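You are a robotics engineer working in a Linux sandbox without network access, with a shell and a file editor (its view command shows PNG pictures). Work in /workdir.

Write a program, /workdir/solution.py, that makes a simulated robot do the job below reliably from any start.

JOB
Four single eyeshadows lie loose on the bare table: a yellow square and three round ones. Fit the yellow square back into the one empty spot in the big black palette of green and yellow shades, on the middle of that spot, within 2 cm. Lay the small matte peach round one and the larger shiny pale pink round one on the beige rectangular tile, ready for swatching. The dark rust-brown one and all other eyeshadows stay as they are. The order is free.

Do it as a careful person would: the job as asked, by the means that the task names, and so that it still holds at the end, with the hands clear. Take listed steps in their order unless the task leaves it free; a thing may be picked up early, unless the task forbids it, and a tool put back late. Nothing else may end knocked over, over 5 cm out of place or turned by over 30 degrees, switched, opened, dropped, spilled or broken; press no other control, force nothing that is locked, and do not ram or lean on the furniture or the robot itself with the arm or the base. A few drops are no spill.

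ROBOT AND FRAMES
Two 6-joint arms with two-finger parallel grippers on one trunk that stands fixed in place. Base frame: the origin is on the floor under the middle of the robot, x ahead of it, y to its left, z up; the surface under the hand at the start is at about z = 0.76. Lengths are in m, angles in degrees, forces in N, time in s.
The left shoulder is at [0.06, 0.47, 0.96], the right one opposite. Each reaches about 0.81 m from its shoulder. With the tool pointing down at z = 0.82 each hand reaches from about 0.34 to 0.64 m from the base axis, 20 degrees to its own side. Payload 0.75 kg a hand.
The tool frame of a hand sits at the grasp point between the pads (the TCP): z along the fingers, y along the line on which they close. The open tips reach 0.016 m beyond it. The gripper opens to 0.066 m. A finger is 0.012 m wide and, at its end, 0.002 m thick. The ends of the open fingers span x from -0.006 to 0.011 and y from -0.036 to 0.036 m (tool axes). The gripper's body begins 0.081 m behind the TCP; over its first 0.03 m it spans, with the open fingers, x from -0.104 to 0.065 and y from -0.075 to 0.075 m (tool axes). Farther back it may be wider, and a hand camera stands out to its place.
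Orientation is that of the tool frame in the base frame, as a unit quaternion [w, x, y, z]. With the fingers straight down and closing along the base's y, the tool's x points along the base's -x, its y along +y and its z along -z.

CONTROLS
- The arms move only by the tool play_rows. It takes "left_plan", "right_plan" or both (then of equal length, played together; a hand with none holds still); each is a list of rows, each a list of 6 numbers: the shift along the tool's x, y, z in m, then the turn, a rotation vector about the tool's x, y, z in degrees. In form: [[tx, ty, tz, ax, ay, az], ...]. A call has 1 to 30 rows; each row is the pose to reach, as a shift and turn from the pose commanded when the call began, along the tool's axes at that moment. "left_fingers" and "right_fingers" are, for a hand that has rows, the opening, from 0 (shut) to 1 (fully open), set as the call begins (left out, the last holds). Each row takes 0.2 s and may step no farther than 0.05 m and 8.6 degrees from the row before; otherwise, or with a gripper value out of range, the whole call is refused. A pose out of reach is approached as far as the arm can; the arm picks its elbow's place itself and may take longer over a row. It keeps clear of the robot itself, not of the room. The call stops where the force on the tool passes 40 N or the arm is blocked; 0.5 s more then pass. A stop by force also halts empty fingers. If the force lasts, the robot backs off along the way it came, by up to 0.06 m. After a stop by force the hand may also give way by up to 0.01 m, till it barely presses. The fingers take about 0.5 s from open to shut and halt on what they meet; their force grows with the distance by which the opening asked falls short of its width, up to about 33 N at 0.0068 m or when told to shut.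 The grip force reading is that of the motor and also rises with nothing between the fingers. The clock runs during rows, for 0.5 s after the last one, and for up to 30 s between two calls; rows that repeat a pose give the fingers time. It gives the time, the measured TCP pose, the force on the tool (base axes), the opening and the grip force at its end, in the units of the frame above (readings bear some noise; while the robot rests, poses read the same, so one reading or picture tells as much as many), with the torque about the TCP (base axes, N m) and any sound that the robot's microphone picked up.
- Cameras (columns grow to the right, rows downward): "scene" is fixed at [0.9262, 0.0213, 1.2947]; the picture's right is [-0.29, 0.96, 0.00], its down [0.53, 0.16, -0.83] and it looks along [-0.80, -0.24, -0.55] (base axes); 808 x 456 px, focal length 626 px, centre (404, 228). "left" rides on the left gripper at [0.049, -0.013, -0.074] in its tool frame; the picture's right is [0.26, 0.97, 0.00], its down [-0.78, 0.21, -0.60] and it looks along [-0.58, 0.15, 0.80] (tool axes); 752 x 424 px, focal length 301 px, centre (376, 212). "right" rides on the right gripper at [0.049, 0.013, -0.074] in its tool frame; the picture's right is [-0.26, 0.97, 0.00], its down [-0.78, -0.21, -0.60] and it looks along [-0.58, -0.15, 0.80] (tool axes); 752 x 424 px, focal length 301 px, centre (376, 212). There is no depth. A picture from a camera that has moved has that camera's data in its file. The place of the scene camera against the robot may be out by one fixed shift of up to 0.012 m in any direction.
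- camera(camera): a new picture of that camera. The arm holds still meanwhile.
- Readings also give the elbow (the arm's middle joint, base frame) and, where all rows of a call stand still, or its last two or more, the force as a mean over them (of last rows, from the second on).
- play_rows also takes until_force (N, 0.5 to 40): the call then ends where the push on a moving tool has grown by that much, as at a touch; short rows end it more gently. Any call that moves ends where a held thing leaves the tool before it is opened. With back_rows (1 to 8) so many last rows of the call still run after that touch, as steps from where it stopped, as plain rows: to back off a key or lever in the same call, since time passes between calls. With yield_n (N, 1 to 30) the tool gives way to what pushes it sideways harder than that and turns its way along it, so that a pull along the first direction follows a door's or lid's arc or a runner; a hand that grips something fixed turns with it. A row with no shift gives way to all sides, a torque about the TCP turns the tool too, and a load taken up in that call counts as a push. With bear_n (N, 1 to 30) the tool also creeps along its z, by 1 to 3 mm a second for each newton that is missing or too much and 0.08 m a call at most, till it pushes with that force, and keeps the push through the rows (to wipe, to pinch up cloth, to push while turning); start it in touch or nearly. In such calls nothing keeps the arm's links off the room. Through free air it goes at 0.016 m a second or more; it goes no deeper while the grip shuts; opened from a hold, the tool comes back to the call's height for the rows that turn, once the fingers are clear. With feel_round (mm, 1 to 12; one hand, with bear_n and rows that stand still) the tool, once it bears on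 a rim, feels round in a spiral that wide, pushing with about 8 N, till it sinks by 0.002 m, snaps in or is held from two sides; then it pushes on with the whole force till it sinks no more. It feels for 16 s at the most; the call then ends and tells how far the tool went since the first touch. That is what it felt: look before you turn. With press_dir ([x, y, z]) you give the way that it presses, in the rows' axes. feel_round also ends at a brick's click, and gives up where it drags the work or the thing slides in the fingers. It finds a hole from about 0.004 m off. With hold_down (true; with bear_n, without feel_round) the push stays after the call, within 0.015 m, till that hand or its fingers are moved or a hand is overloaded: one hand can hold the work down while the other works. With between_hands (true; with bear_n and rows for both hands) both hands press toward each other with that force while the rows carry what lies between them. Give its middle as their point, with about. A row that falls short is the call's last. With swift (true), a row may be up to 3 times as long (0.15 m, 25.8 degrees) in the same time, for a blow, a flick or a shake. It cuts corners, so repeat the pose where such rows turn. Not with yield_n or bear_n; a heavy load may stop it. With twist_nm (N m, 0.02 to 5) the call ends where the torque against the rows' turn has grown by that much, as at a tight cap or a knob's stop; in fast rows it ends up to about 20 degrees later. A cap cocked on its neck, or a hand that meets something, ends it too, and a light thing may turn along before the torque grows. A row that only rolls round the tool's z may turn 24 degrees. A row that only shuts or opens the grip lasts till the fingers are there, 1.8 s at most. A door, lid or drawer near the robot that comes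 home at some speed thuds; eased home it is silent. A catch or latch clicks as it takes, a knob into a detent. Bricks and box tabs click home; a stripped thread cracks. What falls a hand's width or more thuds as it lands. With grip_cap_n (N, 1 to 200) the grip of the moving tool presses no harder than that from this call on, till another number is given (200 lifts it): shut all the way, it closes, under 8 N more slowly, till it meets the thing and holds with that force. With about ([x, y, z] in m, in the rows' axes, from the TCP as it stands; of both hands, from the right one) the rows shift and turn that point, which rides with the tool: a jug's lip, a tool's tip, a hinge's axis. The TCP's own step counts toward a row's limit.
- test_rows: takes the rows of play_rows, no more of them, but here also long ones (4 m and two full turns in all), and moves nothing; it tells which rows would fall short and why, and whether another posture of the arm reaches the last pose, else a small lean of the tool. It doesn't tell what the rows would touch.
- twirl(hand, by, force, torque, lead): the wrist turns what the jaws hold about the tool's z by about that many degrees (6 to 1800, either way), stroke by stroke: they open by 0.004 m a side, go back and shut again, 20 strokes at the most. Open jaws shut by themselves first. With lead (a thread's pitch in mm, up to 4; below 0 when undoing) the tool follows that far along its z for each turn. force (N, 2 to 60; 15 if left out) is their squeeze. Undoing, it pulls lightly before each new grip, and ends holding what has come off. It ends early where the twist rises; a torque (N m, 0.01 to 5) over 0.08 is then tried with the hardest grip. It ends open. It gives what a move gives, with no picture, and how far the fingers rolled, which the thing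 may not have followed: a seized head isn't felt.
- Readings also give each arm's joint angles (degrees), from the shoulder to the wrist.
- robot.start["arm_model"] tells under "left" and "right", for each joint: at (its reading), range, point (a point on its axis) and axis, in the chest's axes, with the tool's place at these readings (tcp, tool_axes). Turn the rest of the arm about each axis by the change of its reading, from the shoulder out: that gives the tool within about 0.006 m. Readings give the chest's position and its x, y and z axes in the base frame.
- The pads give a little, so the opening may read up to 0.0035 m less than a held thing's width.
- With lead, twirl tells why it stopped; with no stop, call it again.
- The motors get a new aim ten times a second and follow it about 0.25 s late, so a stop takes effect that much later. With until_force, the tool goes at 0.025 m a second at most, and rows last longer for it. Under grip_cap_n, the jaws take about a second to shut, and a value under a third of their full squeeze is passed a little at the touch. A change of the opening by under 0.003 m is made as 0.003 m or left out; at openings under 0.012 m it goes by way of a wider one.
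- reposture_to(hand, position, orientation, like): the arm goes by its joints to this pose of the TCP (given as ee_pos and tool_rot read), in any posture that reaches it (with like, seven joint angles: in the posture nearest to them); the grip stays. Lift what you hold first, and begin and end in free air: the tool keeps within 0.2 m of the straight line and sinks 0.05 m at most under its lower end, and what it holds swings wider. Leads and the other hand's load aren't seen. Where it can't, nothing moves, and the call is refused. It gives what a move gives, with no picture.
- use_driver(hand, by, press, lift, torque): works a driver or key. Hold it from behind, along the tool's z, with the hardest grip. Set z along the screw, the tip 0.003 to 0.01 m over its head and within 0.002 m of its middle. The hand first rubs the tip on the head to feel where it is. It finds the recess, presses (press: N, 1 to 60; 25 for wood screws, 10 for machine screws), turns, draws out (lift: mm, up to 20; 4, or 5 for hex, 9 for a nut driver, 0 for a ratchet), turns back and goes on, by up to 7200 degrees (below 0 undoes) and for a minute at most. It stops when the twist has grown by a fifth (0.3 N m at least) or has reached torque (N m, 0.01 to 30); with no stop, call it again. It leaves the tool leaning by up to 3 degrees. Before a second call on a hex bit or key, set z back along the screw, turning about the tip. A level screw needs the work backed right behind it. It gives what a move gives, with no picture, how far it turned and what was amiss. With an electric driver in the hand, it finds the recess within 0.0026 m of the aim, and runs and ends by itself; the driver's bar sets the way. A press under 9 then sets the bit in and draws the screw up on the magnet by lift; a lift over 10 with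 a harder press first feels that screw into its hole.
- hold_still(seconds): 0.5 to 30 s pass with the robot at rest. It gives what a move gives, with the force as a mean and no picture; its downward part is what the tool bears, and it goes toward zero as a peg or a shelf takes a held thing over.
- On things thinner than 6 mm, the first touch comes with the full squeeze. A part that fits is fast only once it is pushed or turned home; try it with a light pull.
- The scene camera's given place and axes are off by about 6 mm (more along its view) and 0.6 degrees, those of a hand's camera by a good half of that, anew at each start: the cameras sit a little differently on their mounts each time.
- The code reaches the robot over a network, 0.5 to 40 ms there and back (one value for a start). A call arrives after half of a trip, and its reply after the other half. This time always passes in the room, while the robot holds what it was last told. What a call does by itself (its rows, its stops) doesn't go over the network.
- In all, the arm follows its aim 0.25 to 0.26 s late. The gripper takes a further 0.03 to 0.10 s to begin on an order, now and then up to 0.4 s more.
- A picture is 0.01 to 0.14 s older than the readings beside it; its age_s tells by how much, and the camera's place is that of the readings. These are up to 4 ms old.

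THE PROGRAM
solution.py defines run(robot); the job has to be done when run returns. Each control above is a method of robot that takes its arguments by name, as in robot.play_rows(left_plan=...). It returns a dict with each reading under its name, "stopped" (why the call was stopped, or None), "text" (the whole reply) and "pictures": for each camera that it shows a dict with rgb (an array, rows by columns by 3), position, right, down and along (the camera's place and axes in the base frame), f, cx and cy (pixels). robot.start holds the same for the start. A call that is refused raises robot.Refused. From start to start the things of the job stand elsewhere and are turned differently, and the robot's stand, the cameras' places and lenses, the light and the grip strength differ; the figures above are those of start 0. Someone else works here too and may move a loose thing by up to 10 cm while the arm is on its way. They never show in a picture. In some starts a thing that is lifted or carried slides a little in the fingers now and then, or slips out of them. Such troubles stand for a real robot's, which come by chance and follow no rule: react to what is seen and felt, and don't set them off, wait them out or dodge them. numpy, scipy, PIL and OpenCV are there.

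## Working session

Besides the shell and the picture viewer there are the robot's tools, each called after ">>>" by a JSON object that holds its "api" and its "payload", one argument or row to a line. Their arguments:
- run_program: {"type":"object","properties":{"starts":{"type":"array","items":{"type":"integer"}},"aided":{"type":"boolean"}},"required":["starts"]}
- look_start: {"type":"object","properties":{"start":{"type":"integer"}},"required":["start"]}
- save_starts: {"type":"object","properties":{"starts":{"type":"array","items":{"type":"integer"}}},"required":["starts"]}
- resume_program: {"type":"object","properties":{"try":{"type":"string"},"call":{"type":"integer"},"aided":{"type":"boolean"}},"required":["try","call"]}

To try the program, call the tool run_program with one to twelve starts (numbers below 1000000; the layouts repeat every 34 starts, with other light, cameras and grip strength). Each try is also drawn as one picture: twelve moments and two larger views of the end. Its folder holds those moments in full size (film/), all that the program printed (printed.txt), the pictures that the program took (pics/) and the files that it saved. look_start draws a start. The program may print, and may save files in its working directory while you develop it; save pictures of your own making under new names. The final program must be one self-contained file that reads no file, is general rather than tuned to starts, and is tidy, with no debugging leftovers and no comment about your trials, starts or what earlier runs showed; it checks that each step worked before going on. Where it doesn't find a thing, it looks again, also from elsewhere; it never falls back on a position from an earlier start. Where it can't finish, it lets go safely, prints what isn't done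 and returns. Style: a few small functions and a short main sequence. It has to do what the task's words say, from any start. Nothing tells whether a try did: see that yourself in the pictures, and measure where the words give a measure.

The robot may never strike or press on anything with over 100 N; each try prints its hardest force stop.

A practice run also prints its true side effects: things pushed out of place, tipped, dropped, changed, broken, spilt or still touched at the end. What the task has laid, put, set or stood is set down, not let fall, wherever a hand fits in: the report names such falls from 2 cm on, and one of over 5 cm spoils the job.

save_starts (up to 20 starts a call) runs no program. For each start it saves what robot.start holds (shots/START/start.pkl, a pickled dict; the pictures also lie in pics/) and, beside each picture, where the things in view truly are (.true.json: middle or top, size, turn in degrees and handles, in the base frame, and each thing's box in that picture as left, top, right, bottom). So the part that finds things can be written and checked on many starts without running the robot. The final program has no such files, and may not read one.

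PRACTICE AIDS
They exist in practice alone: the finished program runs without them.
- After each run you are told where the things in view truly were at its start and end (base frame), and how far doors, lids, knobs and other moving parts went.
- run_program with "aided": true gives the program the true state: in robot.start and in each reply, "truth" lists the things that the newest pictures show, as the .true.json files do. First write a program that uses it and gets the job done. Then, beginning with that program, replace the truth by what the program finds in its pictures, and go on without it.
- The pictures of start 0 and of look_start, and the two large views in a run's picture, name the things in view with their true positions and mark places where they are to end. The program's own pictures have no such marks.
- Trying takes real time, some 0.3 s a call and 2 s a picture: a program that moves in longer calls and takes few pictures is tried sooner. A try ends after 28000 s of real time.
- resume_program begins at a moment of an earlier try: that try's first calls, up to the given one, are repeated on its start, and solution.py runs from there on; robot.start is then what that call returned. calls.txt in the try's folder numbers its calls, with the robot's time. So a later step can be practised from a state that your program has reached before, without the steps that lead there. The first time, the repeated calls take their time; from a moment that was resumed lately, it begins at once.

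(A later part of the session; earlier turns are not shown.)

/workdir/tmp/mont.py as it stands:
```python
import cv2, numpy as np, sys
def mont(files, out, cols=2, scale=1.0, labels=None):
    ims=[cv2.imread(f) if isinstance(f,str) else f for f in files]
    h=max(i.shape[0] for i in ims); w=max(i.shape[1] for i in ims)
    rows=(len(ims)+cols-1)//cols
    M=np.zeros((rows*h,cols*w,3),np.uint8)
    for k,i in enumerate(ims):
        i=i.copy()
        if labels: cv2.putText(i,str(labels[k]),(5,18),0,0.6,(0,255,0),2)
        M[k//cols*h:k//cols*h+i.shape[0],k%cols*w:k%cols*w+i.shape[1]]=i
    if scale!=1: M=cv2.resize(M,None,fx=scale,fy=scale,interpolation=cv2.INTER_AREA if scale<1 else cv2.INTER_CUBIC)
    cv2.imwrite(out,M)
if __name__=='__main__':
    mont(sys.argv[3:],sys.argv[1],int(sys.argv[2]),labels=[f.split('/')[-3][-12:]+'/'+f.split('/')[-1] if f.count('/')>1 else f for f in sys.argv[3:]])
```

>>> {"api": "run_program", "payload": {
  "starts": [15,21,27,26,18,20,25,31,6,10,13,34],
  "aided": true
}}

```text
start 15: the program ran to its end; ended at 125 s after 90 calls; force stops 0; side effects: none; picture: runs/014_start15/film.png
truly, at the start (base frame, m): square light lemon matte eyeshadow middle [0.364, -0.297, 0.762], turned 144.0 degrees; gap among the yellow eyeshadows top [0.531, -0.3, 0.764], turned -90.0 degrees; round peach matte eyeshadow middle [0.353, -0.01, 0.762], turned -16.0 degrees; swatch tile middle [0.334, -0.129, 0.763], turned -166.0 degrees; round salmon metallic eyeshadow middle [0.362, -0.257, 0.762], turned -135.0 degrees; round dusty rust matte eyeshadow middle [0.31, -0.21, 0.762], turned -90.0 degrees; round olive shimmer eyeshadow middle [0.504, -0.403, 0.766], turned -90.0 degrees; round scarlet matte eyeshadow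 middle [0.521, -0.024, 0.779], turned -90.0 degrees; square brick satin eyeshadow middle [0.521, -0.05, 0.776], turned -91.0 degrees; round olive satin eyeshadow middle [0.507, -0.377, 0.766], turned -90.0 degrees; square fern green matte eyeshadow middle [0.503, -0.35, 0.766], turned -90.0 degrees; round apricot matte eyeshadow middle [0.527, 0.005, 0.782], turned -90.0 degrees; round apricot satin eyeshadow middle [0.523, 0.034, 0.785], turned -90.0 degrees; round khaki glitter eyeshadow middle [0.531, -0.404, 0.766], turned -90.0 degrees; release button of the pan lifter middle [0.515, -0.65, 0.88], slid to -0.0 (shut 0.0, open 0.01); square moss matte eyeshadow middle [0.537, -0.376, 0.766], turned -81.0 degrees
truly, at the end (base frame, m): square light lemon matte eyeshadow middle [0.53, -0.294, 0.766], turned 90.0 degrees; gap among the yellow eyeshadows top [0.531, -0.3, 0.764], turned -90.0 degrees; round peach matte eyeshadow middle [0.339, -0.148, 0.769], turned -24.0 degrees; swatch tile middle [0.334, -0.129, 0.763], turned -166.0 degrees; round salmon metallic eyeshadow middle [0.329, -0.108, 0.769], turned -116.0 degrees; release button of the pan lifter middle [0.515, -0.65, 0.88], slid to -0.0 (shut 0.0, open 0.01); rubber stamp middle [0.415, 0.48, 0.799], turned -90.0 degrees; magnetic pan lifter middle [0.515, -0.65, 0.822], turned -90.0 degrees; lifter stand middle [0.515, -0.65, 0.782], turned -90.0 degrees; face cloth middle [0.327, -0.827, 0.763], its own corners [[0.224, -0.72, 0.763], [0.219, -0.924, 0.763], [0.424, -0.93, 0.763], [0.429, -0.727, 0.764]], 100% lying open; nine-pan palette middle [0.535, -0.555, 0.765], turned 180.0 degrees; shader brush middle [0.525, -0.802, 0.784], turned 0.0 degrees; kitchen scale middle [0.59, 0.535, 0.769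], turned -90.0 degrees; brush rest middle [0.525, -0.815, 0.773], turned -90.0 degrees; round olive shimmer eyeshadow middle [0.504, -0.403, 0.766], turned -90.0 degrees; nine-pan palette spine middle [0.595, -0.555, 0.761], turned to -0.0 degrees (shut 0.0, open 90.0)
truly, parts that move: release button of the pan lifter slides from 0 (shut) to 10 (open) mm: -0 at the start, -0 to -0 on the way, -0 at the end; nine-pan palette spine turns from 0 (shut) to 90 (open) degrees: -0 at the start, -0 to -0 on the way, -0 at the end
Done.

start 21: the program ran to its end; ended at 293 s after 176 calls; force stops 0; side effects: none; picture: runs/014_start21/film.png
truly, at the start (base frame, m): square light lemon matte eyeshadow middle [0.306, -0.295, 0.762], turned 168.0 degrees; gap among the yellow eyeshadows top [0.531, -0.3, 0.764], turned -90.0 degrees; round peach matte eyeshadow middle [0.276, 0.013, 0.762], turned 174.0 degrees; swatch tile middle [0.421, -0.012, 0.763], turned -171.0 degrees; round salmon metallic eyeshadow middle [0.339, -0.275, 0.762], turned 165.0 degrees; round dusty rust matte eyeshadow middle [0.31, -0.21, 0.762], turned -90.0 degrees; round scarlet matte eyeshadow middle [0.521, -0.023, 0.779], turned -90.0 degrees; round apricot satin eyeshadow middle [0.523, 0.034, 0.785], turned -90.0 degrees; square brick satin eyeshadow middle [0.521, -0.05, 0.776], turned -91.0 degrees; round apricot matte eyeshadow middle [0.527, 0.005, 0.782], turned -90.0 degrees; square dusty raspberry satin eyeshadow middle [0.524, 0.07, 0.788], turned -90.0 degrees; square rosewood shimmer eyeshadow middle [0.549, -0.025, 0.779], turned -91.0 degrees; round brick satin eyeshadow middle [0.547, -0.052, 0.776], turned -90.0 degrees; square apricot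 matte eyeshadow middle [0.557, 0.001, 0.782], turned -91.0 degrees; round burgundy metallic eyeshadow middle [0.551, 0.07, 0.788], turned -90.0 degrees; round deep watermelon pink matte eyeshadow middle [0.557, 0.036, 0.785], turned -90.0 degrees
truly, at the end (base frame, m): square light lemon matte eyeshadow middle [0.533, -0.293, 0.766], turned 179.0 degrees; gap among the yellow eyeshadows top [0.531, -0.3, 0.764], turned -90.0 degrees; round peach matte eyeshadow middle [0.425, -0.033, 0.769], turned 158.0 degrees; swatch tile middle [0.423, -0.013, 0.763], turned -172.0 degrees; round salmon metallic eyeshadow middle [0.416, 0.007, 0.769], turned -176.0 degrees; release button of the pan lifter middle [0.515, -0.65, 0.88], slid to -0.0 (shut 0.0, open 0.01); magnetic pan lifter middle [0.515, -0.65, 0.822], turned -90.0 degrees; rubber stamp middle [0.415, 0.48, 0.799], turned -90.0 degrees; lifter stand middle [0.515, -0.65, 0.782], turned -90.0 degrees; face cloth middle [0.327, -0.827, 0.763], its own corners [[0.224, -0.72, 0.763], [0.219, -0.924, 0.763], [0.424, -0.93, 0.763], [0.43, -0.727, 0.764]], 100% lying open; nine-pan palette middle [0.535, -0.555, 0.765], turned -180.0 degrees; shader brush middle [0.525, -0.802, 0.784], turned 0.0 degrees; kitchen scale middle [0.59, 0.535, 0.769], turned -90.0 degrees; brush rest middle [0.525, -0.815, 0.773], turned -90.0 degrees; round olive shimmer eyeshadow middle [0.504, -0.403, 0.766], turned -90.0 degrees; nine-pan palette spine middle [0.595, -0.555, 0.761], turned to -0.0 degrees (shut 0.0, open 90.0)
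truly, parts that move: release button of the pan lifter slides from 0 (shut) to 10 (open) mm: -0 at the start, -0 to -0 on the way, -0 at the end; nine-pan palette spine turns from 0 (shut) to 90 (open) degrees: -0 at the start, -0 to -0 on the way, -0 at the end
Setback: the pan is not where it was
Setback: the pan is not where it was
Setback: the pan is not where it was
Setback: the pan is not where it was
Setback: the pan is not where it was
Setback: the pan is not where it was
Setback: the pan is not where it was
Setback: the pan is not where it was
Setback: the pan is not where it was
Setback: the pan is not where it was
Setback: the pan is not where it was
Setback: the pan is not where it was
Not done: laying the round ones on the tile

start 27: the program ran to its end; ended at 124 s after 88 calls; force stops 0; side effects: none; picture: runs/014_start27/film.png
truly, at the start (base frame, m): square light lemon matte eyeshadow middle [0.269, -0.304, 0.762], turned 36.0 degrees; gap among the yellow eyeshadows top [0.531, -0.3, 0.764], turned -90.0 degrees; round peach matte eyeshadow middle [0.321, 0.011, 0.762], turned 5.0 degrees; swatch tile middle [0.31, -0.092, 0.763], turned -38.0 degrees; round salmon metallic eyeshadow middle [0.313, -0.177, 0.762], turned -72.0 degrees; round dusty rust matte eyeshadow middle [0.31, -0.21, 0.762], turned -90.0 degrees; round scarlet matte eyeshadow middle [0.521, -0.023, 0.779], turned -90.0 degrees; square brick satin eyeshadow middle [0.521, -0.05, 0.776], turned -91.0 degrees; round apricot satin eyeshadow middle [0.523, 0.034, 0.785], turned -90.0 degrees; round apricot matte eyeshadow middle [0.527, 0.005, 0.782], turned -90.0 degrees; square dusty raspberry satin eyeshadow middle [0.524, 0.07, 0.788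], turned -90.0 degrees; square rosewood shimmer eyeshadow middle [0.549, -0.025, 0.779], turned -91.0 degrees; round brick satin eyeshadow middle [0.547, -0.052, 0.776], turned -90.0 degrees; square apricot matte eyeshadow middle [0.557, 0.001, 0.782], turned -91.0 degrees; round deep watermelon pink matte eyeshadow middle [0.557, 0.036, 0.785], turned -90.0 degrees; round burgundy metallic eyeshadow middle [0.551, 0.07, 0.788], turned -90.0 degrees
truly, at the end (base frame, m): square light lemon matte eyeshadow middle [0.53, -0.294, 0.766], turned 1.0 degrees; gap among the yellow eyeshadows top [0.531, -0.3, 0.764], turned -90.0 degrees; round peach matte eyeshadow middle [0.297, -0.11, 0.769], turned 2.0 degrees; swatch tile middle [0.309, -0.093, 0.763], turned -38.0 degrees; round salmon metallic eyeshadow middle [0.32, -0.079, 0.769], turned -63.0 degrees; release button of the pan lifter middle [0.515, -0.65, 0.88], slid to -0.0 (shut 0.0, open 0.01); recipe board middle [0.32, 0.53, 0.761], turned -90.0 degrees; magnetic pan lifter middle [0.515, -0.65, 0.822], turned -90.0 degrees; rubber stamp middle [0.415, 0.48, 0.799], turned -90.0 degrees; lifter stand middle [0.515, -0.65, 0.782], turned -90.0 degrees; face cloth middle [0.327, -0.827, 0.763], its own corners [[0.224, -0.72, 0.763], [0.219, -0.924, 0.763], [0.424, -0.93, 0.763], [0.43, -0.727, 0.764]], 100% lying open; kitchen scale tare button middle [0.504, 0.48, 0.779], slid to -0.0 (shut 0.0, open 0.002); nine-pan palette middle [0.535, -0.555, 0.765], turned -180.0 degrees; shader brush middle [0.525, -0.802, 0.784], turned 0.0 degrees; kitchen scale middle [0.59, 0.535, 0.769], turned -90.0 degrees; round olive shimmer eyeshadow middle [0.504, -0.403, 0.766], turned -90.0 degrees
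truly, parts that move: kitchen scale tare button slides from 0 (shut) to 2 (open) mm: -0 at the start, -0 to -0 on the way, -0 at the end; nine-pan palette spine turns from 0 (shut) to 90 (open) degrees: -0 at the start, -0 to -0 on the way, -0 at the end; release button of the pan lifter slides from 0 (shut) to 10 (open) mm: -0 at the start, -0 to -0 on the way, -0 at the end
Done.

start 26: the program ran to its end; ended at 141 s after 101 calls; force stops 0; side effects: none; picture: runs/014_start26/film.png
truly, at the start (base frame, m): square light lemon matte eyeshadow middle [0.401, -0.382, 0.762], turned 12.0 degrees; gap among the yellow eyeshadows top [0.531, -0.3, 0.764], turned -90.0 degrees; round peach matte eyeshadow middle [0.448, -0.054, 0.762], turned 38.0 degrees; swatch tile middle [0.282, -0.128, 0.763], turned -79.0 degrees; round salmon metallic eyeshadow middle [0.363, -0.212, 0.762], turned 176.0 degrees; round dusty rust matte eyeshadow middle [0.31, -0.21, 0.762], turned -90.0 degrees; round apricot satin eyeshadow middle [0.523, 0.034, 0.785], turned -90.0 degrees; round scarlet matte eyeshadow middle [0.521, -0.024, 0.779], turned -90.0 degrees; round apricot matte eyeshadow middle [0.527, 0.005, 0.782], turned -90.0 degrees; square dusty raspberry satin eyeshadow middle [0.524, 0.07, 0.788], turned -90.0 degrees; square brick satin eyeshadow middle [0.521, -0.05, 0.776], turned -91.0 degrees; round olive shimmer eyeshadow middle [0.504, -0.403, 0.766], turned -90.0 degrees; round olive satin eyeshadow middle [0.507, -0.377, 0.766], turned -90.0 degrees; square fern green matte eyeshadow middle [0.503, -0.35, 0.766], turned -90.0 degrees; square rosewood shimmer eyeshadow middle [0.549, -0.025, 0.779], turned -91.0 degrees;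 round burgundy metallic eyeshadow middle [0.551, 0.07, 0.788], turned -90.0 degrees
truly, at the end (base frame, m): square light lemon matte eyeshadow middle [0.53, -0.295, 0.766], turned 1.0 degrees; gap among the yellow eyeshadows top [0.531, -0.3, 0.764], turned -90.0 degrees; round peach matte eyeshadow middle [0.303, -0.125, 0.769], turned 46.0 degrees; swatch tile middle [0.284, -0.129, 0.763], turned -79.0 degrees; round salmon metallic eyeshadow middle [0.262, -0.117, 0.769], turned -169.0 degrees; release button of the pan lifter middle [0.515, -0.65, 0.88], slid to -0.0 (shut 0.0, open 0.01); recipe board middle [0.32, 0.53, 0.761], turned -90.0 degrees; rubber stamp middle [0.415, 0.48, 0.799], turned -90.0 degrees; magnetic pan lifter middle [0.515, -0.65, 0.822], turned -90.0 degrees; kitchen scale tare button middle [0.504, 0.48, 0.779], slid to -0.0 (shut 0.0, open 0.002); lifter stand middle [0.515, -0.65, 0.782], turned -90.0 degrees; face cloth middle [0.327, -0.827, 0.763], its own corners [[0.224, -0.72, 0.763], [0.219, -0.924, 0.763], [0.424, -0.93, 0.763], [0.429, -0.727, 0.764]], 100% lying open; nine-pan palette middle [0.535, -0.555, 0.765], turned 180.0 degrees; kitchen scale middle [0.59, 0.535, 0.769], turned -90.0 degrees; shader brush middle [0.525, -0.802, 0.784], turned 0.0 degrees; brush rest middle [0.525, -0.815, 0.773], turned -90.0 degrees
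truly, parts that move: kitchen scale tare button slides from 0 (shut) to 2 (open) mm: -0 at the start, -0 to -0 on the way, -0 at the end; nine-pan palette spine turns from 0 (shut) to 90 (open) degrees: -0 at the start, -0 to -0 on the way, -0 at the end; release button of the pan lifter slides from 0 (shut) to 10 (open) mm: -0 at the start, -0 to -0 on the way, -0 at the end
Setback: the pan is not where it was
Done.

start 18: the program ran to its end; ended at 139 s after 97 calls; force stops 0; side effects: none; picture: runs/014_start18/film.png
truly, at the start (base frame, m): square light lemon matte eyeshadow middle [0.364, -0.228, 0.762], turned 37.0 degrees; gap among the yellow eyeshadows top [0.531, -0.3, 0.764], turned -90.0 degrees; round peach matte eyeshadow middle [0.414, 0.023, 0.762], turned -79.0 degrees; swatch tile middle [0.315, -0.112, 0.763], turned -120.0 degrees; round salmon metallic eyeshadow middle [0.358, -0.319, 0.762], turned 73.0 degrees; round dusty rust matte eyeshadow middle [0.31, -0.21, 0.762], turned -90.0 degrees; square fern green matte eyeshadow middle [0.503, -0.35, 0.766], turned -90.0 degrees; round olive shimmer eyeshadow middle [0.504, -0.403, 0.766], turned -90.0 degrees; round olive satin eyeshadow middle [0.507, -0.376, 0.766], turned -90.0 degrees; round mustard satin eyeshadow middle [0.503, -0.298, 0.766], turned -90.0 degrees; round jade satin eyeshadow middle [0.513, -0.323, 0.766], turned -90.0 degrees; round scarlet matte eyeshadow middle [0.521, -0.023, 0.779], turned -90.0 degrees; round apricot satin eyeshadow middle [0.523, 0.034, 0.785], turned -90.0 degrees; square brick satin eyeshadow middle [0.521, -0.05, 0.776], turned -91.0 degrees; round apricot matte eyeshadow middle [0.527, 0.005, 0.782],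 turned -90.0 degrees; round chartreuse shimmer eyeshadow middle [0.503, -0.272, 0.766], turned -90.0 degrees
truly, at the end (base frame, m): square light lemon matte eyeshadow middle [0.53, -0.294, 0.766], turned 1.0 degrees; gap among the yellow eyeshadows top [0.531, -0.3, 0.764], turned -90.0 degrees; round peach matte eyeshadow middle [0.325, -0.132, 0.769], turned -82.0 degrees; swatch tile middle [0.313, -0.11, 0.763], turned -121.0 degrees; round salmon metallic eyeshadow middle [0.298, -0.101, 0.769], turned 116.0 degrees; release button of the pan lifter middle [0.515, -0.65, 0.88], slid to -0.0 (shut 0.0, open 0.01); recipe board middle [0.32, 0.53, 0.761], turned -90.0 degrees; magnetic pan lifter middle [0.515, -0.65, 0.822], turned -90.0 degrees; rubber stamp middle [0.415, 0.48, 0.799], turned -90.0 degrees; lifter stand middle [0.515, -0.65, 0.782], turned -90.0 degrees; face cloth middle [0.327, -0.827, 0.763], its own corners [[0.224, -0.72, 0.763], [0.219, -0.924, 0.763], [0.424, -0.93, 0.763], [0.43, -0.727, 0.764]], 100% lying open; nine-pan palette middle [0.535, -0.555, 0.765], turned -180.0 degrees; shader brush middle [0.525, -0.802, 0.784], turned 0.0 degrees; kitchen scale middle [0.59, 0.535, 0.769], turned -90.0 degrees; round olive shimmer eyeshadow middle [0.504, -0.403, 0.766], turned -90.0 degrees; brush rest middle [0.525, -0.815, 0.773], turned -90.0 degrees
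truly, parts that move: release button of the pan lifter slides from 0 (shut) to 10 (open) mm: -0 at the start, -0 to -0 on the way, -0 at the end; nine-pan palette spine turns from 0 (shut) to 90 (open) degrees: -0 at the start, -0 to -0 on the way, -0 at the end
Setback: the pan is not where it was
Done.

start 20: the program ran to its end; ended at 132 s after 92 calls; force stops 0; side effects: none; picture: runs/014_start20/film.png
truly, at the start (base frame, m): square light lemon matte eyeshadow middle [0.295, -0.336, 0.762], turned 77.0 degrees; gap among the yellow eyeshadows top [0.531, -0.3, 0.764], turned -90.0 degrees; round peach matte eyeshadow middle [0.458, 0.008, 0.762], turned 164.0 degrees; swatch tile middle [0.294, -0.11, 0.763], turned 88.0 degrees; round salmon metallic eyeshadow middle [0.391, -0.239, 0.762], turned -42.0 degrees; round dusty rust matte eyeshadow middle [0.31, -0.21, 0.762], turned -90.0 degrees; round scarlet matte eyeshadow middle [0.521, -0.023, 0.779], turned -90.0 degrees; round apricot satin eyeshadow middle [0.523, 0.034, 0.785], turned -90.0 degrees; round olive shimmer eyeshadow middle [0.504, -0.403, 0.766], turned -90.0 degrees; square fern green matte eyeshadow middle [0.503, -0.35, 0.766], turned -90.0 degrees; round apricot matte eyeshadow middle [0.527, 0.005, 0.782], turned -90.0 degrees; square brick satin eyeshadow middle [0.521, -0.05, 0.776], turned -91.0 degrees; round olive satin eyeshadow middle [0.507, -0.376, 0.766], turned -90.0 degrees; square dusty raspberry satin eyeshadow middle [0.524, 0.07, 0.788], turned -90.0 degrees; round jade satin eyeshadow middle [0.513, -0.323, 0.766], turned -90.0 degrees; round mustard satin eyeshadow middle [0.503, -0.298, 0.766], turned -90.0 degrees
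truly, at the end (base frame, m): square light lemon matte eyeshadow middle [0.531, -0.295, 0.766], turned 88.0 degrees; gap among the yellow eyeshadows top [0.531, -0.3, 0.764], turned -90.0 degrees; round peach matte eyeshadow middle [0.312, -0.109, 0.769], turned 132.0 degrees; swatch tile middle [0.291, -0.109, 0.763], turned 88.0 degrees; round salmon metallic eyeshadow middle [0.273, -0.109, 0.769], turned -17.0 degrees; release button of the pan lifter middle [0.515, -0.65, 0.88], slid to -0.0 (shut 0.0, open 0.01); recipe board middle [0.32, 0.53, 0.761], turned -90.0 degrees; rubber stamp middle [0.415, 0.48, 0.799], turned -90.0 degrees; magnetic pan lifter middle [0.515, -0.65, 0.822], turned -90.0 degrees; lifter stand middle [0.515, -0.65, 0.782], turned -90.0 degrees; face cloth middle [0.327, -0.827, 0.763], its own corners [[0.224, -0.72, 0.763], [0.219, -0.924, 0.763], [0.424, -0.93, 0.763], [0.43, -0.727, 0.764]], 100% lying open; kitchen scale tare button middle [0.504, 0.48, 0.779], slid to -0.0 (shut 0.0, open 0.002); nine-pan palette middle [0.535, -0.555, 0.765], turned -180.0 degrees; shader brush middle [0.525, -0.802, 0.784], turned 0.0 degrees; kitchen scale middle [0.59, 0.535, 0.769], turned -90.0 degrees; brush rest middle [0.525, -0.815, 0.773], turned -90.0 degrees
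truly, parts that move: release button of the pan lifter slides from 0 (shut) to 10 (open) mm: -0 at the start, -0 to -0 on the way, -0 at the end; kitchen scale tare button slides from 0 (shut) to 2 (open) mm: -0 at the start, -0 to -0 on the way, -0 at the end
Done.

start 25: the program ran to its end; ended at 125 s after 91 calls; force stops 0; side effects: none; picture: runs/014_start25/film.png
truly, at the start (base frame, m): square light lemon matte eyeshadow middle [0.395, -0.397, 0.762], turned -50.0 degrees; gap among the yellow eyeshadows top [0.531, -0.3, 0.764], turned -90.0 degrees; round peach matte eyeshadow middle [0.36, 0.077, 0.762], turned 6.0 degrees; swatch tile middle [0.329, -0.132, 0.763], turned 95.0 degrees; round salmon metallic eyeshadow middle [0.386, -0.303, 0.762], turned -177.0 degrees; round apricot satin eyeshadow middle [0.523, 0.034, 0.785], turned -90.0 degrees; round apricot matte eyeshadow middle [0.527, 0.005, 0.782], turned -90.0 degrees; round scarlet matte eyeshadow middle [0.521, -0.023, 0.779], turned -90.0 degrees; square dusty raspberry satin eyeshadow middle [0.524, 0.07, 0.788], turned -90.0 degrees; square brick satin eyeshadow middle [0.521, -0.05, 0.776], turned -91.0 degrees; square rosewood shimmer eyeshadow middle [0.549, -0.025, 0.779], turned -91.0 degrees; round burgundy metallic eyeshadow middle [0.551, 0.07, 0.788], turned -90.0 degrees; round deep watermelon pink matte eyeshadow middle [0.557, 0.036, 0.785], turned -90.0 degrees; square apricot matte eyeshadow middle [0.557, 0.001, 0.782], turned -91.0 degrees; round brick satin eyeshadow middle [0.547, -0.052, 0.776], turned -90.0 degrees; round dusty rust matte eyeshadow middle [0.31, -0.21, 0.762], turned -90.0 degrees
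truly, at the end (base frame, m): square light lemon matte eyeshadow middle [0.53, -0.294, 0.766], turned -91.0 degrees; gap among the yellow eyeshadows top [0.531, -0.3, 0.764], turned -90.0 degrees; round peach matte eyeshadow middle [0.306, -0.132, 0.769], turned -4.0 degrees; swatch tile middle [0.325, -0.13, 0.763], turned 96.0 degrees; round salmon metallic eyeshadow middle [0.346, -0.13, 0.769], turned -152.0 degrees; release button of the pan lifter middle [0.515, -0.65, 0.88], slid to -0.0 (shut 0.0, open 0.01); recipe board middle [0.32, 0.53, 0.761], turned -90.0 degrees; magnetic pan lifter middle [0.515, -0.65, 0.822], turned -90.0 degrees; rubber stamp middle [0.415, 0.48, 0.799], turned -90.0 degrees; lifter stand middle [0.515, -0.65, 0.782], turned -90.0 degrees; kitchen scale tare button middle [0.504, 0.48, 0.779], slid to -0.0 (shut 0.0, open 0.002); face cloth middle [0.327, -0.827, 0.763], its own corners [[0.224, -0.72, 0.763], [0.219, -0.924, 0.763], [0.424, -0.93, 0.763], [0.43, -0.727, 0.764]], 100% lying open; nine-pan palette middle [0.535, -0.555, 0.765], turned -180.0 degrees; shader brush middle [0.525, -0.802, 0.784], turned 0.0 degrees; kitchen scale middle [0.59, 0.535, 0.769], turned -90.0 degrees; round olive shimmer eyeshadow middle [0.504, -0.403, 0.766], turned -90.0 degrees
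truly, parts that move: release button of the pan lifter slides from 0 (shut) to 10 (open) mm: -0 at the start, -0 to -0 on the way, -0 at the end; kitchen scale tare button slides from 0 (shut) to 2 (open) mm: -0 at the start, -0 to -0 on the way, -0 at the end
Done.

start 31: the program ran to its end; ended at 190 s after 132 calls; force stops 0; side effects: none; picture: runs/014_start31/film.png
truly, at the start (base frame, m): square light lemon matte eyeshadow middle [0.32, -0.29, 0.762], turned 3.0 degrees; gap among the yellow eyeshadows top [0.531, -0.3, 0.764], turned -90.0 degrees; round peach matte eyeshadow middle [0.453, 0.053, 0.762], turned -78.0 degrees; swatch tile middle [0.365, -0.133, 0.763], turned -63.0 degrees; round salmon metallic eyeshadow middle [0.372, -0.386, 0.762], turned -82.0 degrees; round olive shimmer eyeshadow middle [0.504, -0.403, 0.766], turned -90.0 degrees; round scarlet matte eyeshadow middle [0.521, -0.023, 0.779], turned -90.0 degrees; round apricot satin eyeshadow middle [0.523, 0.034, 0.785], turned -90.0 degrees; round apricot matte eyeshadow middle [0.527, 0.005, 0.782], turned -90.0 degrees; square brick satin eyeshadow middle [0.521, -0.05, 0.776], turned -91.0 degrees; round olive satin eyeshadow middle [0.507, -0.376, 0.766], turned -90.0 degrees; square dusty raspberry satin eyeshadow middle [0.524, 0.07, 0.788], turned -90.0 degrees; square fern green matte eyeshadow middle [0.503, -0.35, 0.766], turned -90.0 degrees; round khaki glitter eyeshadow middle [0.531, -0.404, 0.766], turned -90.0 degrees; square rosewood shimmer eyeshadow middle [0.549, -0.025, 0.779], turned -91.0 degrees; round brick satin eyeshadow middle [0.547, -0.052, 0.776], turned -90.0 degrees
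truly, at the end (base frame, m): square light lemon matte eyeshadow middle [0.529, -0.293, 0.766], turned 2.0 degrees; gap among the yellow eyeshadows top [0.531, -0.3, 0.764], turned -90.0 degrees; round peach matte eyeshadow middle [0.344, -0.133, 0.769], turned -129.0 degrees; swatch tile middle [0.368, -0.135, 0.763], turned -63.0 degrees; round salmon metallic eyeshadow middle [0.382, -0.126, 0.769], turned -51.0 degrees; release button of the pan lifter middle [0.515, -0.65, 0.88], slid to -0.0 (shut 0.0, open 0.01); magnetic pan lifter middle [0.515, -0.65, 0.822], turned -90.0 degrees; lifter stand middle [0.515, -0.65, 0.782], turned -90.0 degrees; face cloth middle [0.327, -0.827, 0.763], its own corners [[0.224, -0.72, 0.763], [0.219, -0.924, 0.763], [0.424, -0.93, 0.763], [0.43, -0.727, 0.764]], 100% lying open; nine-pan palette middle [0.535, -0.555, 0.765], turned -180.0 degrees; shader brush middle [0.525, -0.802, 0.784], turned 0.0 degrees; brush rest middle [0.525, -0.815, 0.773], turned -90.0 degrees; round olive shimmer eyeshadow middle [0.504, -0.403, 0.766], turned -90.0 degrees; nine-pan palette spine middle [0.595, -0.555, 0.761], turned to -0.0 degrees (shut 0.0, open 90.0); blending brush middle [0.525, -0.827, 0.784], turned 0.0 degrees; round khaki glitter eyeshadow middle [0.53, -0.403, 0.766], turned -90.0 degrees
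truly, parts that move: nine-pan palette spine turns from 0 (shut) to 90 (open) degrees: -0 at the start, -0 to -0 on the way, -0 at the end; release button of the pan lifter slides from 0 (shut) to 10 (open) mm: -0 at the start, -0 to -0 on the way, -0 at the end
Setback: stopped in row 4 (right hand): the held thing left the tool; the commanded pose is now the measured one
Setback: stopped in row 5 (right hand): the held thing left the tool; the commanded pose is now the measured one
Done.

start 6: the program ran to its end; ended at 193 s after 142 calls; force stops 0; side effects: none; picture: runs/014_start6/film.png
truly, at the start (base frame, m): square light lemon matte eyeshadow middle [0.351, -0.363, 0.762], turned 28.0 degrees; gap among the yellow eyeshadows top [0.531, -0.3, 0.764], turned -90.0 degrees; round peach matte eyeshadow middle [0.326, 0.023, 0.762], turned 75.0 degrees; swatch tile middle [0.316, -0.068, 0.763], turned 173.0 degrees; round salmon metallic eyeshadow middle [0.374, -0.244, 0.762], turned -153.0 degrees; round dusty rust matte eyeshadow middle [0.31, -0.21, 0.762], turned -90.0 degrees; round scarlet matte eyeshadow middle [0.521, -0.023, 0.779], turned -90.0 degrees; square brick satin eyeshadow middle [0.521, -0.05, 0.776], turned -91.0 degrees; round apricot matte eyeshadow middle [0.527, 0.005, 0.782], turned -90.0 degrees; round apricot satin eyeshadow middle [0.523, 0.034, 0.785], turned -90.0 degrees; square dusty raspberry satin eyeshadow middle [0.524, 0.07, 0.788], turned -90.0 degrees; round brick satin eyeshadow middle [0.547, -0.052, 0.776], turned -90.0 degrees; square rosewood shimmer eyeshadow middle [0.549, -0.025, 0.779], turned -91.0 degrees; square apricot matte eyeshadow middle [0.557, 0.001, 0.782],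 turned -91.0 degrees; round deep watermelon pink matte eyeshadow middle [0.557, 0.036, 0.785], turned -90.0 degrees; round burgundy metallic eyeshadow middle [0.551, 0.07, 0.788], turned -90.0 degrees
truly, at the end (base frame, m): square light lemon matte eyeshadow middle [0.533, -0.292, 0.766], turned -2.0 degrees; gap among the yellow eyeshadows top [0.531, -0.3, 0.764], turned -90.0 degrees; round peach matte eyeshadow middle [0.319, -0.087, 0.769], turned 74.0 degrees; swatch tile middle [0.319, -0.07, 0.763], turned 174.0 degrees; round salmon metallic eyeshadow middle [0.322, -0.05, 0.769], turned -136.0 degrees; release button of the pan lifter middle [0.515, -0.65, 0.88], slid to -0.0 (shut 0.0, open 0.01); recipe board middle [0.32, 0.53, 0.761], turned -90.0 degrees; magnetic pan lifter middle [0.515, -0.65, 0.822], turned -90.0 degrees; rubber stamp middle [0.415, 0.48, 0.799], turned -90.0 degrees; lifter stand middle [0.515, -0.65, 0.782], turned -90.0 degrees; kitchen scale tare button middle [0.504, 0.48, 0.779], slid to -0.0 (shut 0.0, open 0.002); face cloth middle [0.327, -0.827, 0.763], its own corners [[0.224, -0.72, 0.763], [0.219, -0.924, 0.763], [0.424, -0.93, 0.763], [0.43, -0.727, 0.764]], 100% lying open; nine-pan palette middle [0.535, -0.555, 0.765], turned -180.0 degrees; shader brush middle [0.525, -0.802, 0.784], turned 0.0 degrees; kitchen scale middle [0.59, 0.535, 0.769], turned -90.0 degrees; brush rest middle [0.525, -0.815, 0.773], turned -90.0 degrees
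truly, parts that move: release button of the pan lifter slides from 0 (shut) to 10 (open) mm: -0 at the start, -0 to -0 on the way, -0 at the end; kitchen scale tare button slides from 0 (shut) to 2 (open) mm: -0 at the start, -0 to -0 on the way, -0 at the end
Setback: stopped in row 9 (right hand): the held thing left the tool; the commanded pose is now the measured one
Setback: the pan was not gripped
Setback: the pan is not where it was
Done.

start 10: the program ran to its end; ended at 133 s after 95 calls; force stops 0; side effects: none; picture: runs/014_start10/film.png
truly, at the start (base frame, m): square light lemon matte eyeshadow middle [0.267, -0.309, 0.762], turned 120.0 degrees; gap among the yellow eyeshadows top [0.531, -0.3, 0.764], turned -90.0 degrees; round peach matte eyeshadow middle [0.27, -0.071, 0.762], turned -36.0 degrees; swatch tile middle [0.377, -0.128, 0.763], turned -20.0 degrees; round salmon metallic eyeshadow middle [0.464, -0.121, 0.762], turned -169.0 degrees; round dusty rust matte eyeshadow middle [0.31, -0.21, 0.762], turned -90.0 degrees; round scarlet matte eyeshadow middle [0.521, -0.023, 0.779], turned -90.0 degrees; round apricot satin eyeshadow middle [0.523, 0.034, 0.785], turned -90.0 degrees; round apricot matte eyeshadow middle [0.527, 0.005, 0.782], turned -90.0 degrees; square brick satin eyeshadow middle [0.521, -0.05, 0.776], turned -91.0 degrees; square dusty raspberry satin eyeshadow middle [0.524, 0.07, 0.788], turned -90.0 degrees; square rosewood shimmer eyeshadow middle [0.549, -0.025, 0.779], turned -91.0 degrees; round brick satin eyeshadow middle [0.547, -0.052, 0.776], turned -90.0 degrees; square apricot matte eyeshadow middle [0.557, 0.001, 0.782], turned -91.0 degrees; round burgundy metallic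 eyeshadow middle [0.551, 0.07, 0.788], turned -90.0 degrees; round deep watermelon pink matte eyeshadow middle [0.557, 0.036, 0.785], turned -90.0 degrees
truly, at the end (base frame, m): square light lemon matte eyeshadow middle [0.53, -0.295, 0.766], turned 89.0 degrees; gap among the yellow eyeshadows top [0.531, -0.3, 0.764], turned -90.0 degrees; round peach matte eyeshadow middle [0.375, -0.147, 0.769], turned -55.0 degrees; swatch tile middle [0.38, -0.13, 0.763], turned -21.0 degrees; round salmon metallic eyeshadow middle [0.389, -0.11, 0.769], turned -116.0 degrees; release button of the pan lifter middle [0.515, -0.65, 0.88], slid to -0.0 (shut 0.0, open 0.01); recipe board middle [0.32, 0.53, 0.761], turned -90.0 degrees; rubber stamp middle [0.415, 0.48, 0.799], turned -90.0 degrees; magnetic pan lifter middle [0.515, -0.65, 0.822], turned -90.0 degrees; lifter stand middle [0.515, -0.65, 0.782], turned -90.0 degrees; face cloth middle [0.327, -0.827, 0.763], its own corners [[0.224, -0.72, 0.763], [0.219, -0.924, 0.763], [0.424, -0.93, 0.763], [0.43, -0.727, 0.764]], 100% lying open; nine-pan palette middle [0.535, -0.555, 0.765], turned -180.0 degrees; shader brush middle [0.525, -0.802, 0.784], turned 0.0 degrees; kitchen scale middle [0.59, 0.535, 0.769], turned -90.0 degrees; brush rest middle [0.525, -0.815, 0.773], turned -90.0 degrees; blending brush middle [0.525, -0.827, 0.784], turned 0.0 degrees
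truly, parts that move: release button of the pan lifter slides from 0 (shut) to 10 (open) mm: -0 at the start, -0 to -0 on the way, -0 at the end; nine-pan palette spine turns from 0 (shut) to 90 (open) degrees: -0 at the start, -0 to -0 on the way, -0 at the end; crocodile grain palette lid turns from 0 (shut) to 180 (open) degrees: 180 at the start, 180 to 180 on the way, 180 at the end
Done.

start 13: the program ran to its end; ended at 167 s after 116 calls; force stops 0; side effects: none; picture: runs/014_start13/film.png
truly, at the start (base frame, m): square light lemon matte eyeshadow middle [0.359, -0.311, 0.762], turned 79.0 degrees; gap among the yellow eyeshadows top [0.531, -0.3, 0.764], turned -90.0 degrees; round peach matte eyeshadow middle [0.375, -0.009, 0.762], turned 176.0 degrees; swatch tile middle [0.412, -0.204, 0.763], turned -13.0 degrees; round salmon metallic eyeshadow middle [0.41, -0.385, 0.762], turned 65.0 degrees; round dusty rust matte eyeshadow middle [0.31, -0.21, 0.762], turned -90.0 degrees; square fern green matte eyeshadow middle [0.503, -0.35, 0.766], turned -90.0 degrees; round olive shimmer eyeshadow middle [0.504, -0.403, 0.766], turned -90.0 degrees; round olive satin eyeshadow middle [0.507, -0.377, 0.766], turned -90.0 degrees; round jade satin eyeshadow middle [0.513, -0.323, 0.766], turned -90.0 degrees; round mustard satin eyeshadow middle [0.503, -0.299, 0.766], turned -90.0 degrees; round leaf green satin eyeshadow middle [0.53, -0.35, 0.766], turned -90.0 degrees; round khaki glitter eyeshadow middle [0.531, -0.404, 0.766], turned -90.0 degrees; square moss matte eyeshadow middle [0.537, -0.376, 0.766], turned -81.0 degrees; round chartreuse shimmer eyeshadow middle [0.503, -0.272, 0.766], turned -90.0 degrees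; round jade satin eyeshadow middle [0.54, -0.323, 0.766], turned -90.0 degrees
truly, at the end (base frame, m): square light lemon matte eyeshadow middle [0.531, -0.295, 0.766], turned 89.0 degrees; gap among the yellow eyeshadows top [0.531, -0.3, 0.764], turned -90.0 degrees; round peach matte eyeshadow middle [0.411, -0.224, 0.769], turned 156.0 degrees; swatch tile middle [0.414, -0.206, 0.763], turned -13.0 degrees; round salmon metallic eyeshadow middle [0.419, -0.187, 0.769], turned 90.0 degrees; release button of the pan lifter middle [0.515, -0.65, 0.88], slid to -0.0 (shut 0.0, open 0.01); recipe board middle [0.32, 0.53, 0.761], turned -90.0 degrees; magnetic pan lifter middle [0.515, -0.65, 0.822], turned -90.0 degrees; rubber stamp middle [0.415, 0.48, 0.799], turned -90.0 degrees; lifter stand middle [0.515, -0.65, 0.782], turned -90.0 degrees; face cloth middle [0.327, -0.827, 0.763], its own corners [[0.224, -0.72, 0.763], [0.219, -0.924, 0.763], [0.424, -0.93, 0.763], [0.429, -0.727, 0.764]], 100% lying open; nine-pan palette middle [0.535, -0.555, 0.765], turned 180.0 degrees; shader brush middle [0.525, -0.802, 0.784], turned 0.0 degrees; round olive shimmer eyeshadow middle [0.504, -0.403, 0.766], turned -90.0 degrees; kitchen scale middle [0.59, 0.535, 0.769], turned -90.0 degrees; nine-pan palette spine middle [0.595, -0.555, 0.761], turned to -0.0 degrees (shut 0.0, open 90.0)
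truly, parts that move: release button of the pan lifter slides from 0 (shut) to 10 (open) mm: -0 at the start, -0 to -0 on the way, -0 at the end; nine-pan palette spine turns from 0 (shut) to 90 (open) degrees: -0 at the start, -0 to -0 on the way, -0 at the end
Setback: the pan is not where it was
Setback: a pale round pan was not found
Done.

start 34: the program ran to its end; ended at 114 s after 88 calls; force stops 0; side effects: none; picture: runs/014_start34/film.png
truly, at the start (base frame, m): square light lemon matte eyeshadow middle [0.393, -0.395, 0.762], turned -93.0 degrees; gap among the yellow eyeshadows top [0.531, -0.3, 0.764], turned -90.0 degrees; round peach matte eyeshadow middle [0.371, -0.061, 0.762], turned 75.0 degrees; swatch tile middle [0.406, -0.273, 0.763], turned 152.0 degrees; round salmon metallic eyeshadow middle [0.281, -0.287, 0.762], turned -148.0 degrees; round dusty rust matte eyeshadow middle [0.31, -0.21, 0.762], turned -90.0 degrees; square brick satin eyeshadow middle [0.521, -0.05, 0.776], turned -91.0 degrees; round scarlet matte eyeshadow middle [0.521, -0.023, 0.779], turned -90.0 degrees; round apricot matte eyeshadow middle [0.527, 0.005, 0.782], turned -90.0 degrees; round apricot satin eyeshadow middle [0.523, 0.034, 0.785], turned -90.0 degrees; round olive shimmer eyeshadow middle [0.504, -0.403, 0.766], turned -90.0 degrees; square dusty raspberry satin eyeshadow middle [0.524, 0.07, 0.788], turned -90.0 degrees; round brick satin eyeshadow middle [0.547, -0.052, 0.776], turned -90.0 degrees; square rosewood shimmer eyeshadow middle [0.549, -0.025, 0.779], turned -91.0 degrees; round olive satin eyeshadow middle [0.507, -0.376, 0.766], turned -90.0 degrees; square fern green matte eyeshadow middle [0.503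, -0.35, 0.766], turned -90.0 degrees
truly, at the end (base frame, m): square light lemon matte eyeshadow middle [0.53, -0.295, 0.766], turned -87.0 degrees; gap among the yellow eyeshadows top [0.531, -0.3, 0.764], turned -90.0 degrees; round peach matte eyeshadow middle [0.421, -0.255, 0.769], turned 53.0 degrees; swatch tile middle [0.408, -0.274, 0.763], turned 153.0 degrees; round salmon metallic eyeshadow middle [0.398, -0.292, 0.769], turned -160.0 degrees; release button of the pan lifter middle [0.515, -0.65, 0.88], slid to -0.0 (shut 0.0, open 0.01); recipe board middle [0.32, 0.53, 0.761], turned -90.0 degrees; magnetic pan lifter middle [0.515, -0.65, 0.822], turned -90.0 degrees; rubber stamp middle [0.415, 0.48, 0.799], turned -90.0 degrees; lifter stand middle [0.515, -0.65, 0.782], turned -90.0 degrees; face cloth middle [0.327, -0.827, 0.763], its own corners [[0.224, -0.72, 0.763], [0.219, -0.924, 0.763], [0.424, -0.93, 0.763], [0.43, -0.727, 0.764]], 100% lying open; kitchen scale tare button middle [0.504, 0.48, 0.779], slid to -0.0 (shut 0.0, open 0.002); nine-pan palette middle [0.535, -0.555, 0.765], turned -180.0 degrees; shader brush middle [0.525, -0.802, 0.784], turned 0.0 degrees; kitchen scale middle [0.59, 0.535, 0.769], turned -90.0 degrees; round olive shimmer eyeshadow middle [0.504, -0.403, 0.766], turned -90.0 degrees
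truly, parts that move: kitchen scale tare button slides from 0 (shut) to 2 (open) mm: -0 at the start, -0 to -0 on the way, -0 at the end; nine-pan palette spine turns from 0 (shut) to 90 (open) degrees: -0 at the start, -0 to -0 on the way, -0 at the end; release button of the pan lifter slides from 0 (shut) to 10 (open) mm: -0 at the start, -0 to -0 on the way, -0 at the end
Done.
```

```bash
cd /workdir; grep -E "circle|SETBACK| fit |survey" runs/014_start21/log.txt | cut -c1-200 | sed -n '12,30p'; echo; grep -E "circle|SETBACK|survey|truth  peach|truth mon|recognise" runs/014_start13/log.txt | cut -c1-230 | tail -32; echo; grep -E "SETBACK|under|truth|fingers|seated|circle" runs/014_start6/log.txt | cut -c1-100 | sed -n '5,42p'
```

```text
 36   54.1 survey view 0.4953 [ 0.5353 -0.2985] [round(0.2782,0.0143,-3,0.62) tile(0.4245,-0.0124,99,1.00) round(0.3438,-0.2757,-30,0.58) round(0.3140,-0.2105,1,0.38)]
 38   59.7 circle [ 0.3785 -0.0389] 0.0167 44.748047 0.8767841
 41   63.7 fit [ 0.3785 -0.0389  0.769 ] [] [0. 0. 0.]
 41   63.7 SETBACK the pan is not where it was
 44   69.4 survey view 0.4953 [ 0.5353 -0.2985] [round(0.2782,0.0143,2,0.62) tile(0.4245,-0.0124,99,1.00) round(0.3435,-0.2755,-36,0.58) round(0.3140,-0.2110,1,0.38)]
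 46   75.0 circle [ 0.3775 -0.0399] 0.0178 47.20117 0.8759569
 49   78.9 fit [ 0.3775 -0.0399  0.769 ] [] [0. 0. 0.]
 49   78.9 SETBACK the pan is not where it was
 52   84.6 survey view 0.4953 [ 0.5353 -0.2985] [round(0.2783,0.0143,12,0.62) tile(0.4245,-0.0125,99,1.00) round(0.3438,-0.2757,-31,0.58) round(0.3140,-0.2110,1,0.38)]
 54   90.2 circle [ 0.3775 -0.038 ] 0.0176 45.23828 0.8786806
 57   94.2 fit [ 0.3775 -0.038   0.769 ] [] [0. 0. 0.]
 57   94.2 SETBACK the pan is not where it was
 60   99.8 survey view 0.4953 [ 0.5353 -0.2985] [round(0.2783,0.0143,32,0.62) tile(0.4245,-0.0124,99,1.00) round(0.3438,-0.2757,-32,0.58) round(0.3140,-0.2110,1,0.38)]
 62  105.4 circle [ 0.378  -0.0384] 0.0152 40.361816 0.8778505
 65  109.6 fit [ 0.378  -0.0384  0.769 ] [] [0. 0. 0.]
 65  109.6 SETBACK the pan is not where it was
 68  115.2 survey view 0.4953 [ 0.5353 -0.2985] [round(0.2782,0.0143,19,0.62) tile(0.4245,-0.0124,99,1.00) round(0.3440,-0.2755,-29,0.58) round(0.3140,-0.2110,-16,0.38)]
 70  120.8 circle [ 0.3795 -0.0394] 0.0157 48.905273 0.88606
 73  124.8 fit [ 0.3795 -0.0394  0.769 ] [] [0. 0. 0.]

           truth mon metallic [0.418, -0.185, 0.769] 90.0
           truth mon metallic [0.418, -0.186, 0.769] 89.0
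 64   81.8 survey view 0.4964 [ 0.5344 -0.2958] [round(0.3847,-0.0011,-11,0.60) round(0.3155,-0.2025,16,0.35) tile(0.4176,-0.1983,74,1.00)]
 66   86.4 circle [ 0.4216 -0.1873] -0.0306 238.70312 0.62626827
 68   88.8 recognise round(0.3847,-0.0011,-11,0.60) [round(0.3797,-0.0091,-7,0.62)]
           truth  peach matte [0.383, -0.014, 0.762] 177.0
           truth  peach matte [0.383, -0.016, 0.782] 178.0
           truth  peach matte [0.346, -0.172, 0.788] 166.0
           truth  peach matte [0.408, -0.226, 0.787] 156.0
           truth  peach matte [0.411, -0.222, 0.777] 156.0
           truth  peach matte [0.409, -0.224, 0.769] 156.0
           truth  peach matte [0.41, -0.223, 0.769] 156.0
           truth  peach matte [0.411, -0.224, 0.769] 156.0
           truth mon metallic [0.419, -0.187, 0.769] 90.0
 88  110.6 survey view 0.4964 [ 0.5344 -0.2958] [round(0.3156,-0.2022,23,0.35) tile(0.4186,-0.1994,76,1.00)]
 90  115.1 circle [ 0.4266 -0.1859] -0.0296 241.07422 0.6197197
 92  117.9 survey view 0.4964 [ 0.5344 -0.2958] [round(0.3156,-0.2022,23,0.35) tile(0.4206,-0.2054,76,1.00)]
 94  120.3 survey view 0.4964 [ 0.5344 -0.2958] [round(0.3156,-0.2022,23,0.35) tile(0.4206,-0.2054,76,1.00)]
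 96  123.3 survey view 0.4964 [ 0.5344 -0.2958] [round(0.3156,-0.2022,23,0.35) tile(0.4206,-0.2054,76,1.00)]
 98  126.0 survey view 0.4964 [ 0.5344 -0.2958] [round(0.3156,-0.2022,23,0.35) tile(0.4206,-0.2054,76,1.00)]
101  134.6 survey view 0.4964 [ 0.5344 -0.2958] [round(0.3156,-0.2022,23,0.35) tile(0.4206,-0.2054,76,1.00)]
103  136.8 survey view 0.4964 [ 0.5344 -0.2958] [round(0.3156,-0.2022,23,0.35) tile(0.4206,-0.2054,76,1.00)]
103  136.8 SETBACK a pale round pan was not found
105  141.4 survey view 0.4964 [ 0.5344 -0.2958] [round(0.3155,-0.2025,-2,0.35) tile(0.4186,-0.1994,76,1.00)]
107  145.9 circle [ 0.4266 -0.1859] -0.0296 237.83594 0.6241418
107  145.9 circle [ 0.4181 -0.2244] -0.0310 254.53125 0.7636587
109  149.5 survey view 0.4964 [ 0.5344 -0.2958] [tile(0.4186,-0.1994,76,1.00) round(0.3156,-0.2022,23,0.35)]
113  158.4 survey view 0.4964 [ 0.5344 -0.2958] [round(0.3155,-0.2025,17,0.35) tile(0.4186,-0.1994,76,1.00)]
115  162.9 circle [ 0.4206 -0.1874] -0.0316 237.53711 0.6292767
115  162.9 circle [ 0.4536 -0.2474] 0.0099 137.73047 1.3720752
115  162.9 circle [ 0.4126 -0.2234] -0.0316 254.51172 0.7625547
115  162.9 circle [ 0.5031 -0.2914] 0.0694 218.67188 0.43921044

 15   21.5 under -0.8497 -0.7598 0.7601 0.7600 0.7635
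           truth  lemon matte [0.351, -0.362, 0.762] 29.0
 16   25.4 fingers right 0 0.0250 F [-1.4, -0.9, 16.3]
           truth  lemon matte [0.354, -0.361, 0.789] 29.0
           truth  lemon matte [0.509, -0.302, 0.769] 4.0
 18   29.3 SETBACK stopped in row 9 (right hand): the held thing left the tool; the commanded pose i
 23   38.3 seated [-20.7759  -5.5314] 92.9172 1.0597 0.0459
 32   45.6 under -0.5292 -0.7055 0.7677 0.7654 0.7688
           truth  lemon matte [0.51, -0.3, 0.769] 5.0
 33   49.4 fingers right 0 0.0000 F [-0.9, -0.9, -0.4]
 34   50.3 SETBACK the pan was not gripped
 39   59.1 seated [-19.908   -3.2499] 3.8397 1.3456 0.0455
 51   69.5 under 0.1252 -1.1896 0.7676 0.7657 0.7694
           truth  lemon matte [0.51, -0.299, 0.769] 5.0
 52   72.3 fingers right 0 0.0252 F [8.2, 4.4, -0.9]
           truth  lemon matte [0.507, -0.301, 0.79] 5.0
           truth  lemon matte [0.53, -0.296, 0.79] 2.0
           truth  lemon matte [0.534, -0.293, 0.779] 2.0
           truth  lemon matte [0.53, -0.294, 0.771] 2.0
           truth  lemon matte [0.529, -0.294, 0.771] 1.0
           truth  lemon matte [0.531, -0.294, 0.775] 1.0
           truth  lemon matte [0.532, -0.294, 0.774] 2.0
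           truth  lemon matte [0.531, -0.293, 0.773] 2.0
           truth  lemon matte [0.533, -0.292, 0.766] -2.0
 68   85.0 fingers right 0.0330 0.0330 F [-7.8, -2.8, 3.6]
 71   87.0 seated [2.2766 3.2312] 86.2842 -1.6396 0.0140
 75   96.5 circle [0.3304 0.018 ] 0.0341 191.08887 0.5913274
           truth mon metallic [0.328, -0.263, 0.762] -158.0
           truth mon metallic [0.326, -0.264, 0.762] -158.0
 79   99.9 SETBACK the pan is not where it was
           truth mon metallic [0.321, -0.266, 0.762] -158.0
 84  109.5 circle [0.3304 0.0165] 0.0346 206.00244 0.59463894
 92  115.9 under -0.7972 0.8532 0.7598 0.7600 0.7635
           truth mon metallic [0.324, -0.269, 0.762] -156.0
 93  119.0 fingers right 0 0.0250 F [-2.4, -6.7, 8.0]
           truth mon metallic [0.328, -0.27, 0.79] -156.0
           truth mon metallic [0.436, -0.134, 0.78] -146.0
           truth mon metallic [0.316, -0.053, 0.783] -136.0
```

```bash
cd /workdir; grep -E "^ 90 |^107 " runs/014_start13/log.txt | grep trace; grep -E "^ 38 " runs/014_start21/log.txt | grep trace; python tmp/rv.py 014_start21 38 014_start13 90 107 115
```

```text
 90  115.1 trace [0.7842 0.5009 0.4876 0.487  0.4679]
107  145.9 trace [0.7653 0.5651 0.5063 0.4971 0.4808]
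 38   59.7 trace [0.5462 0.4205 0.4013 0.3969 0.3949]
```

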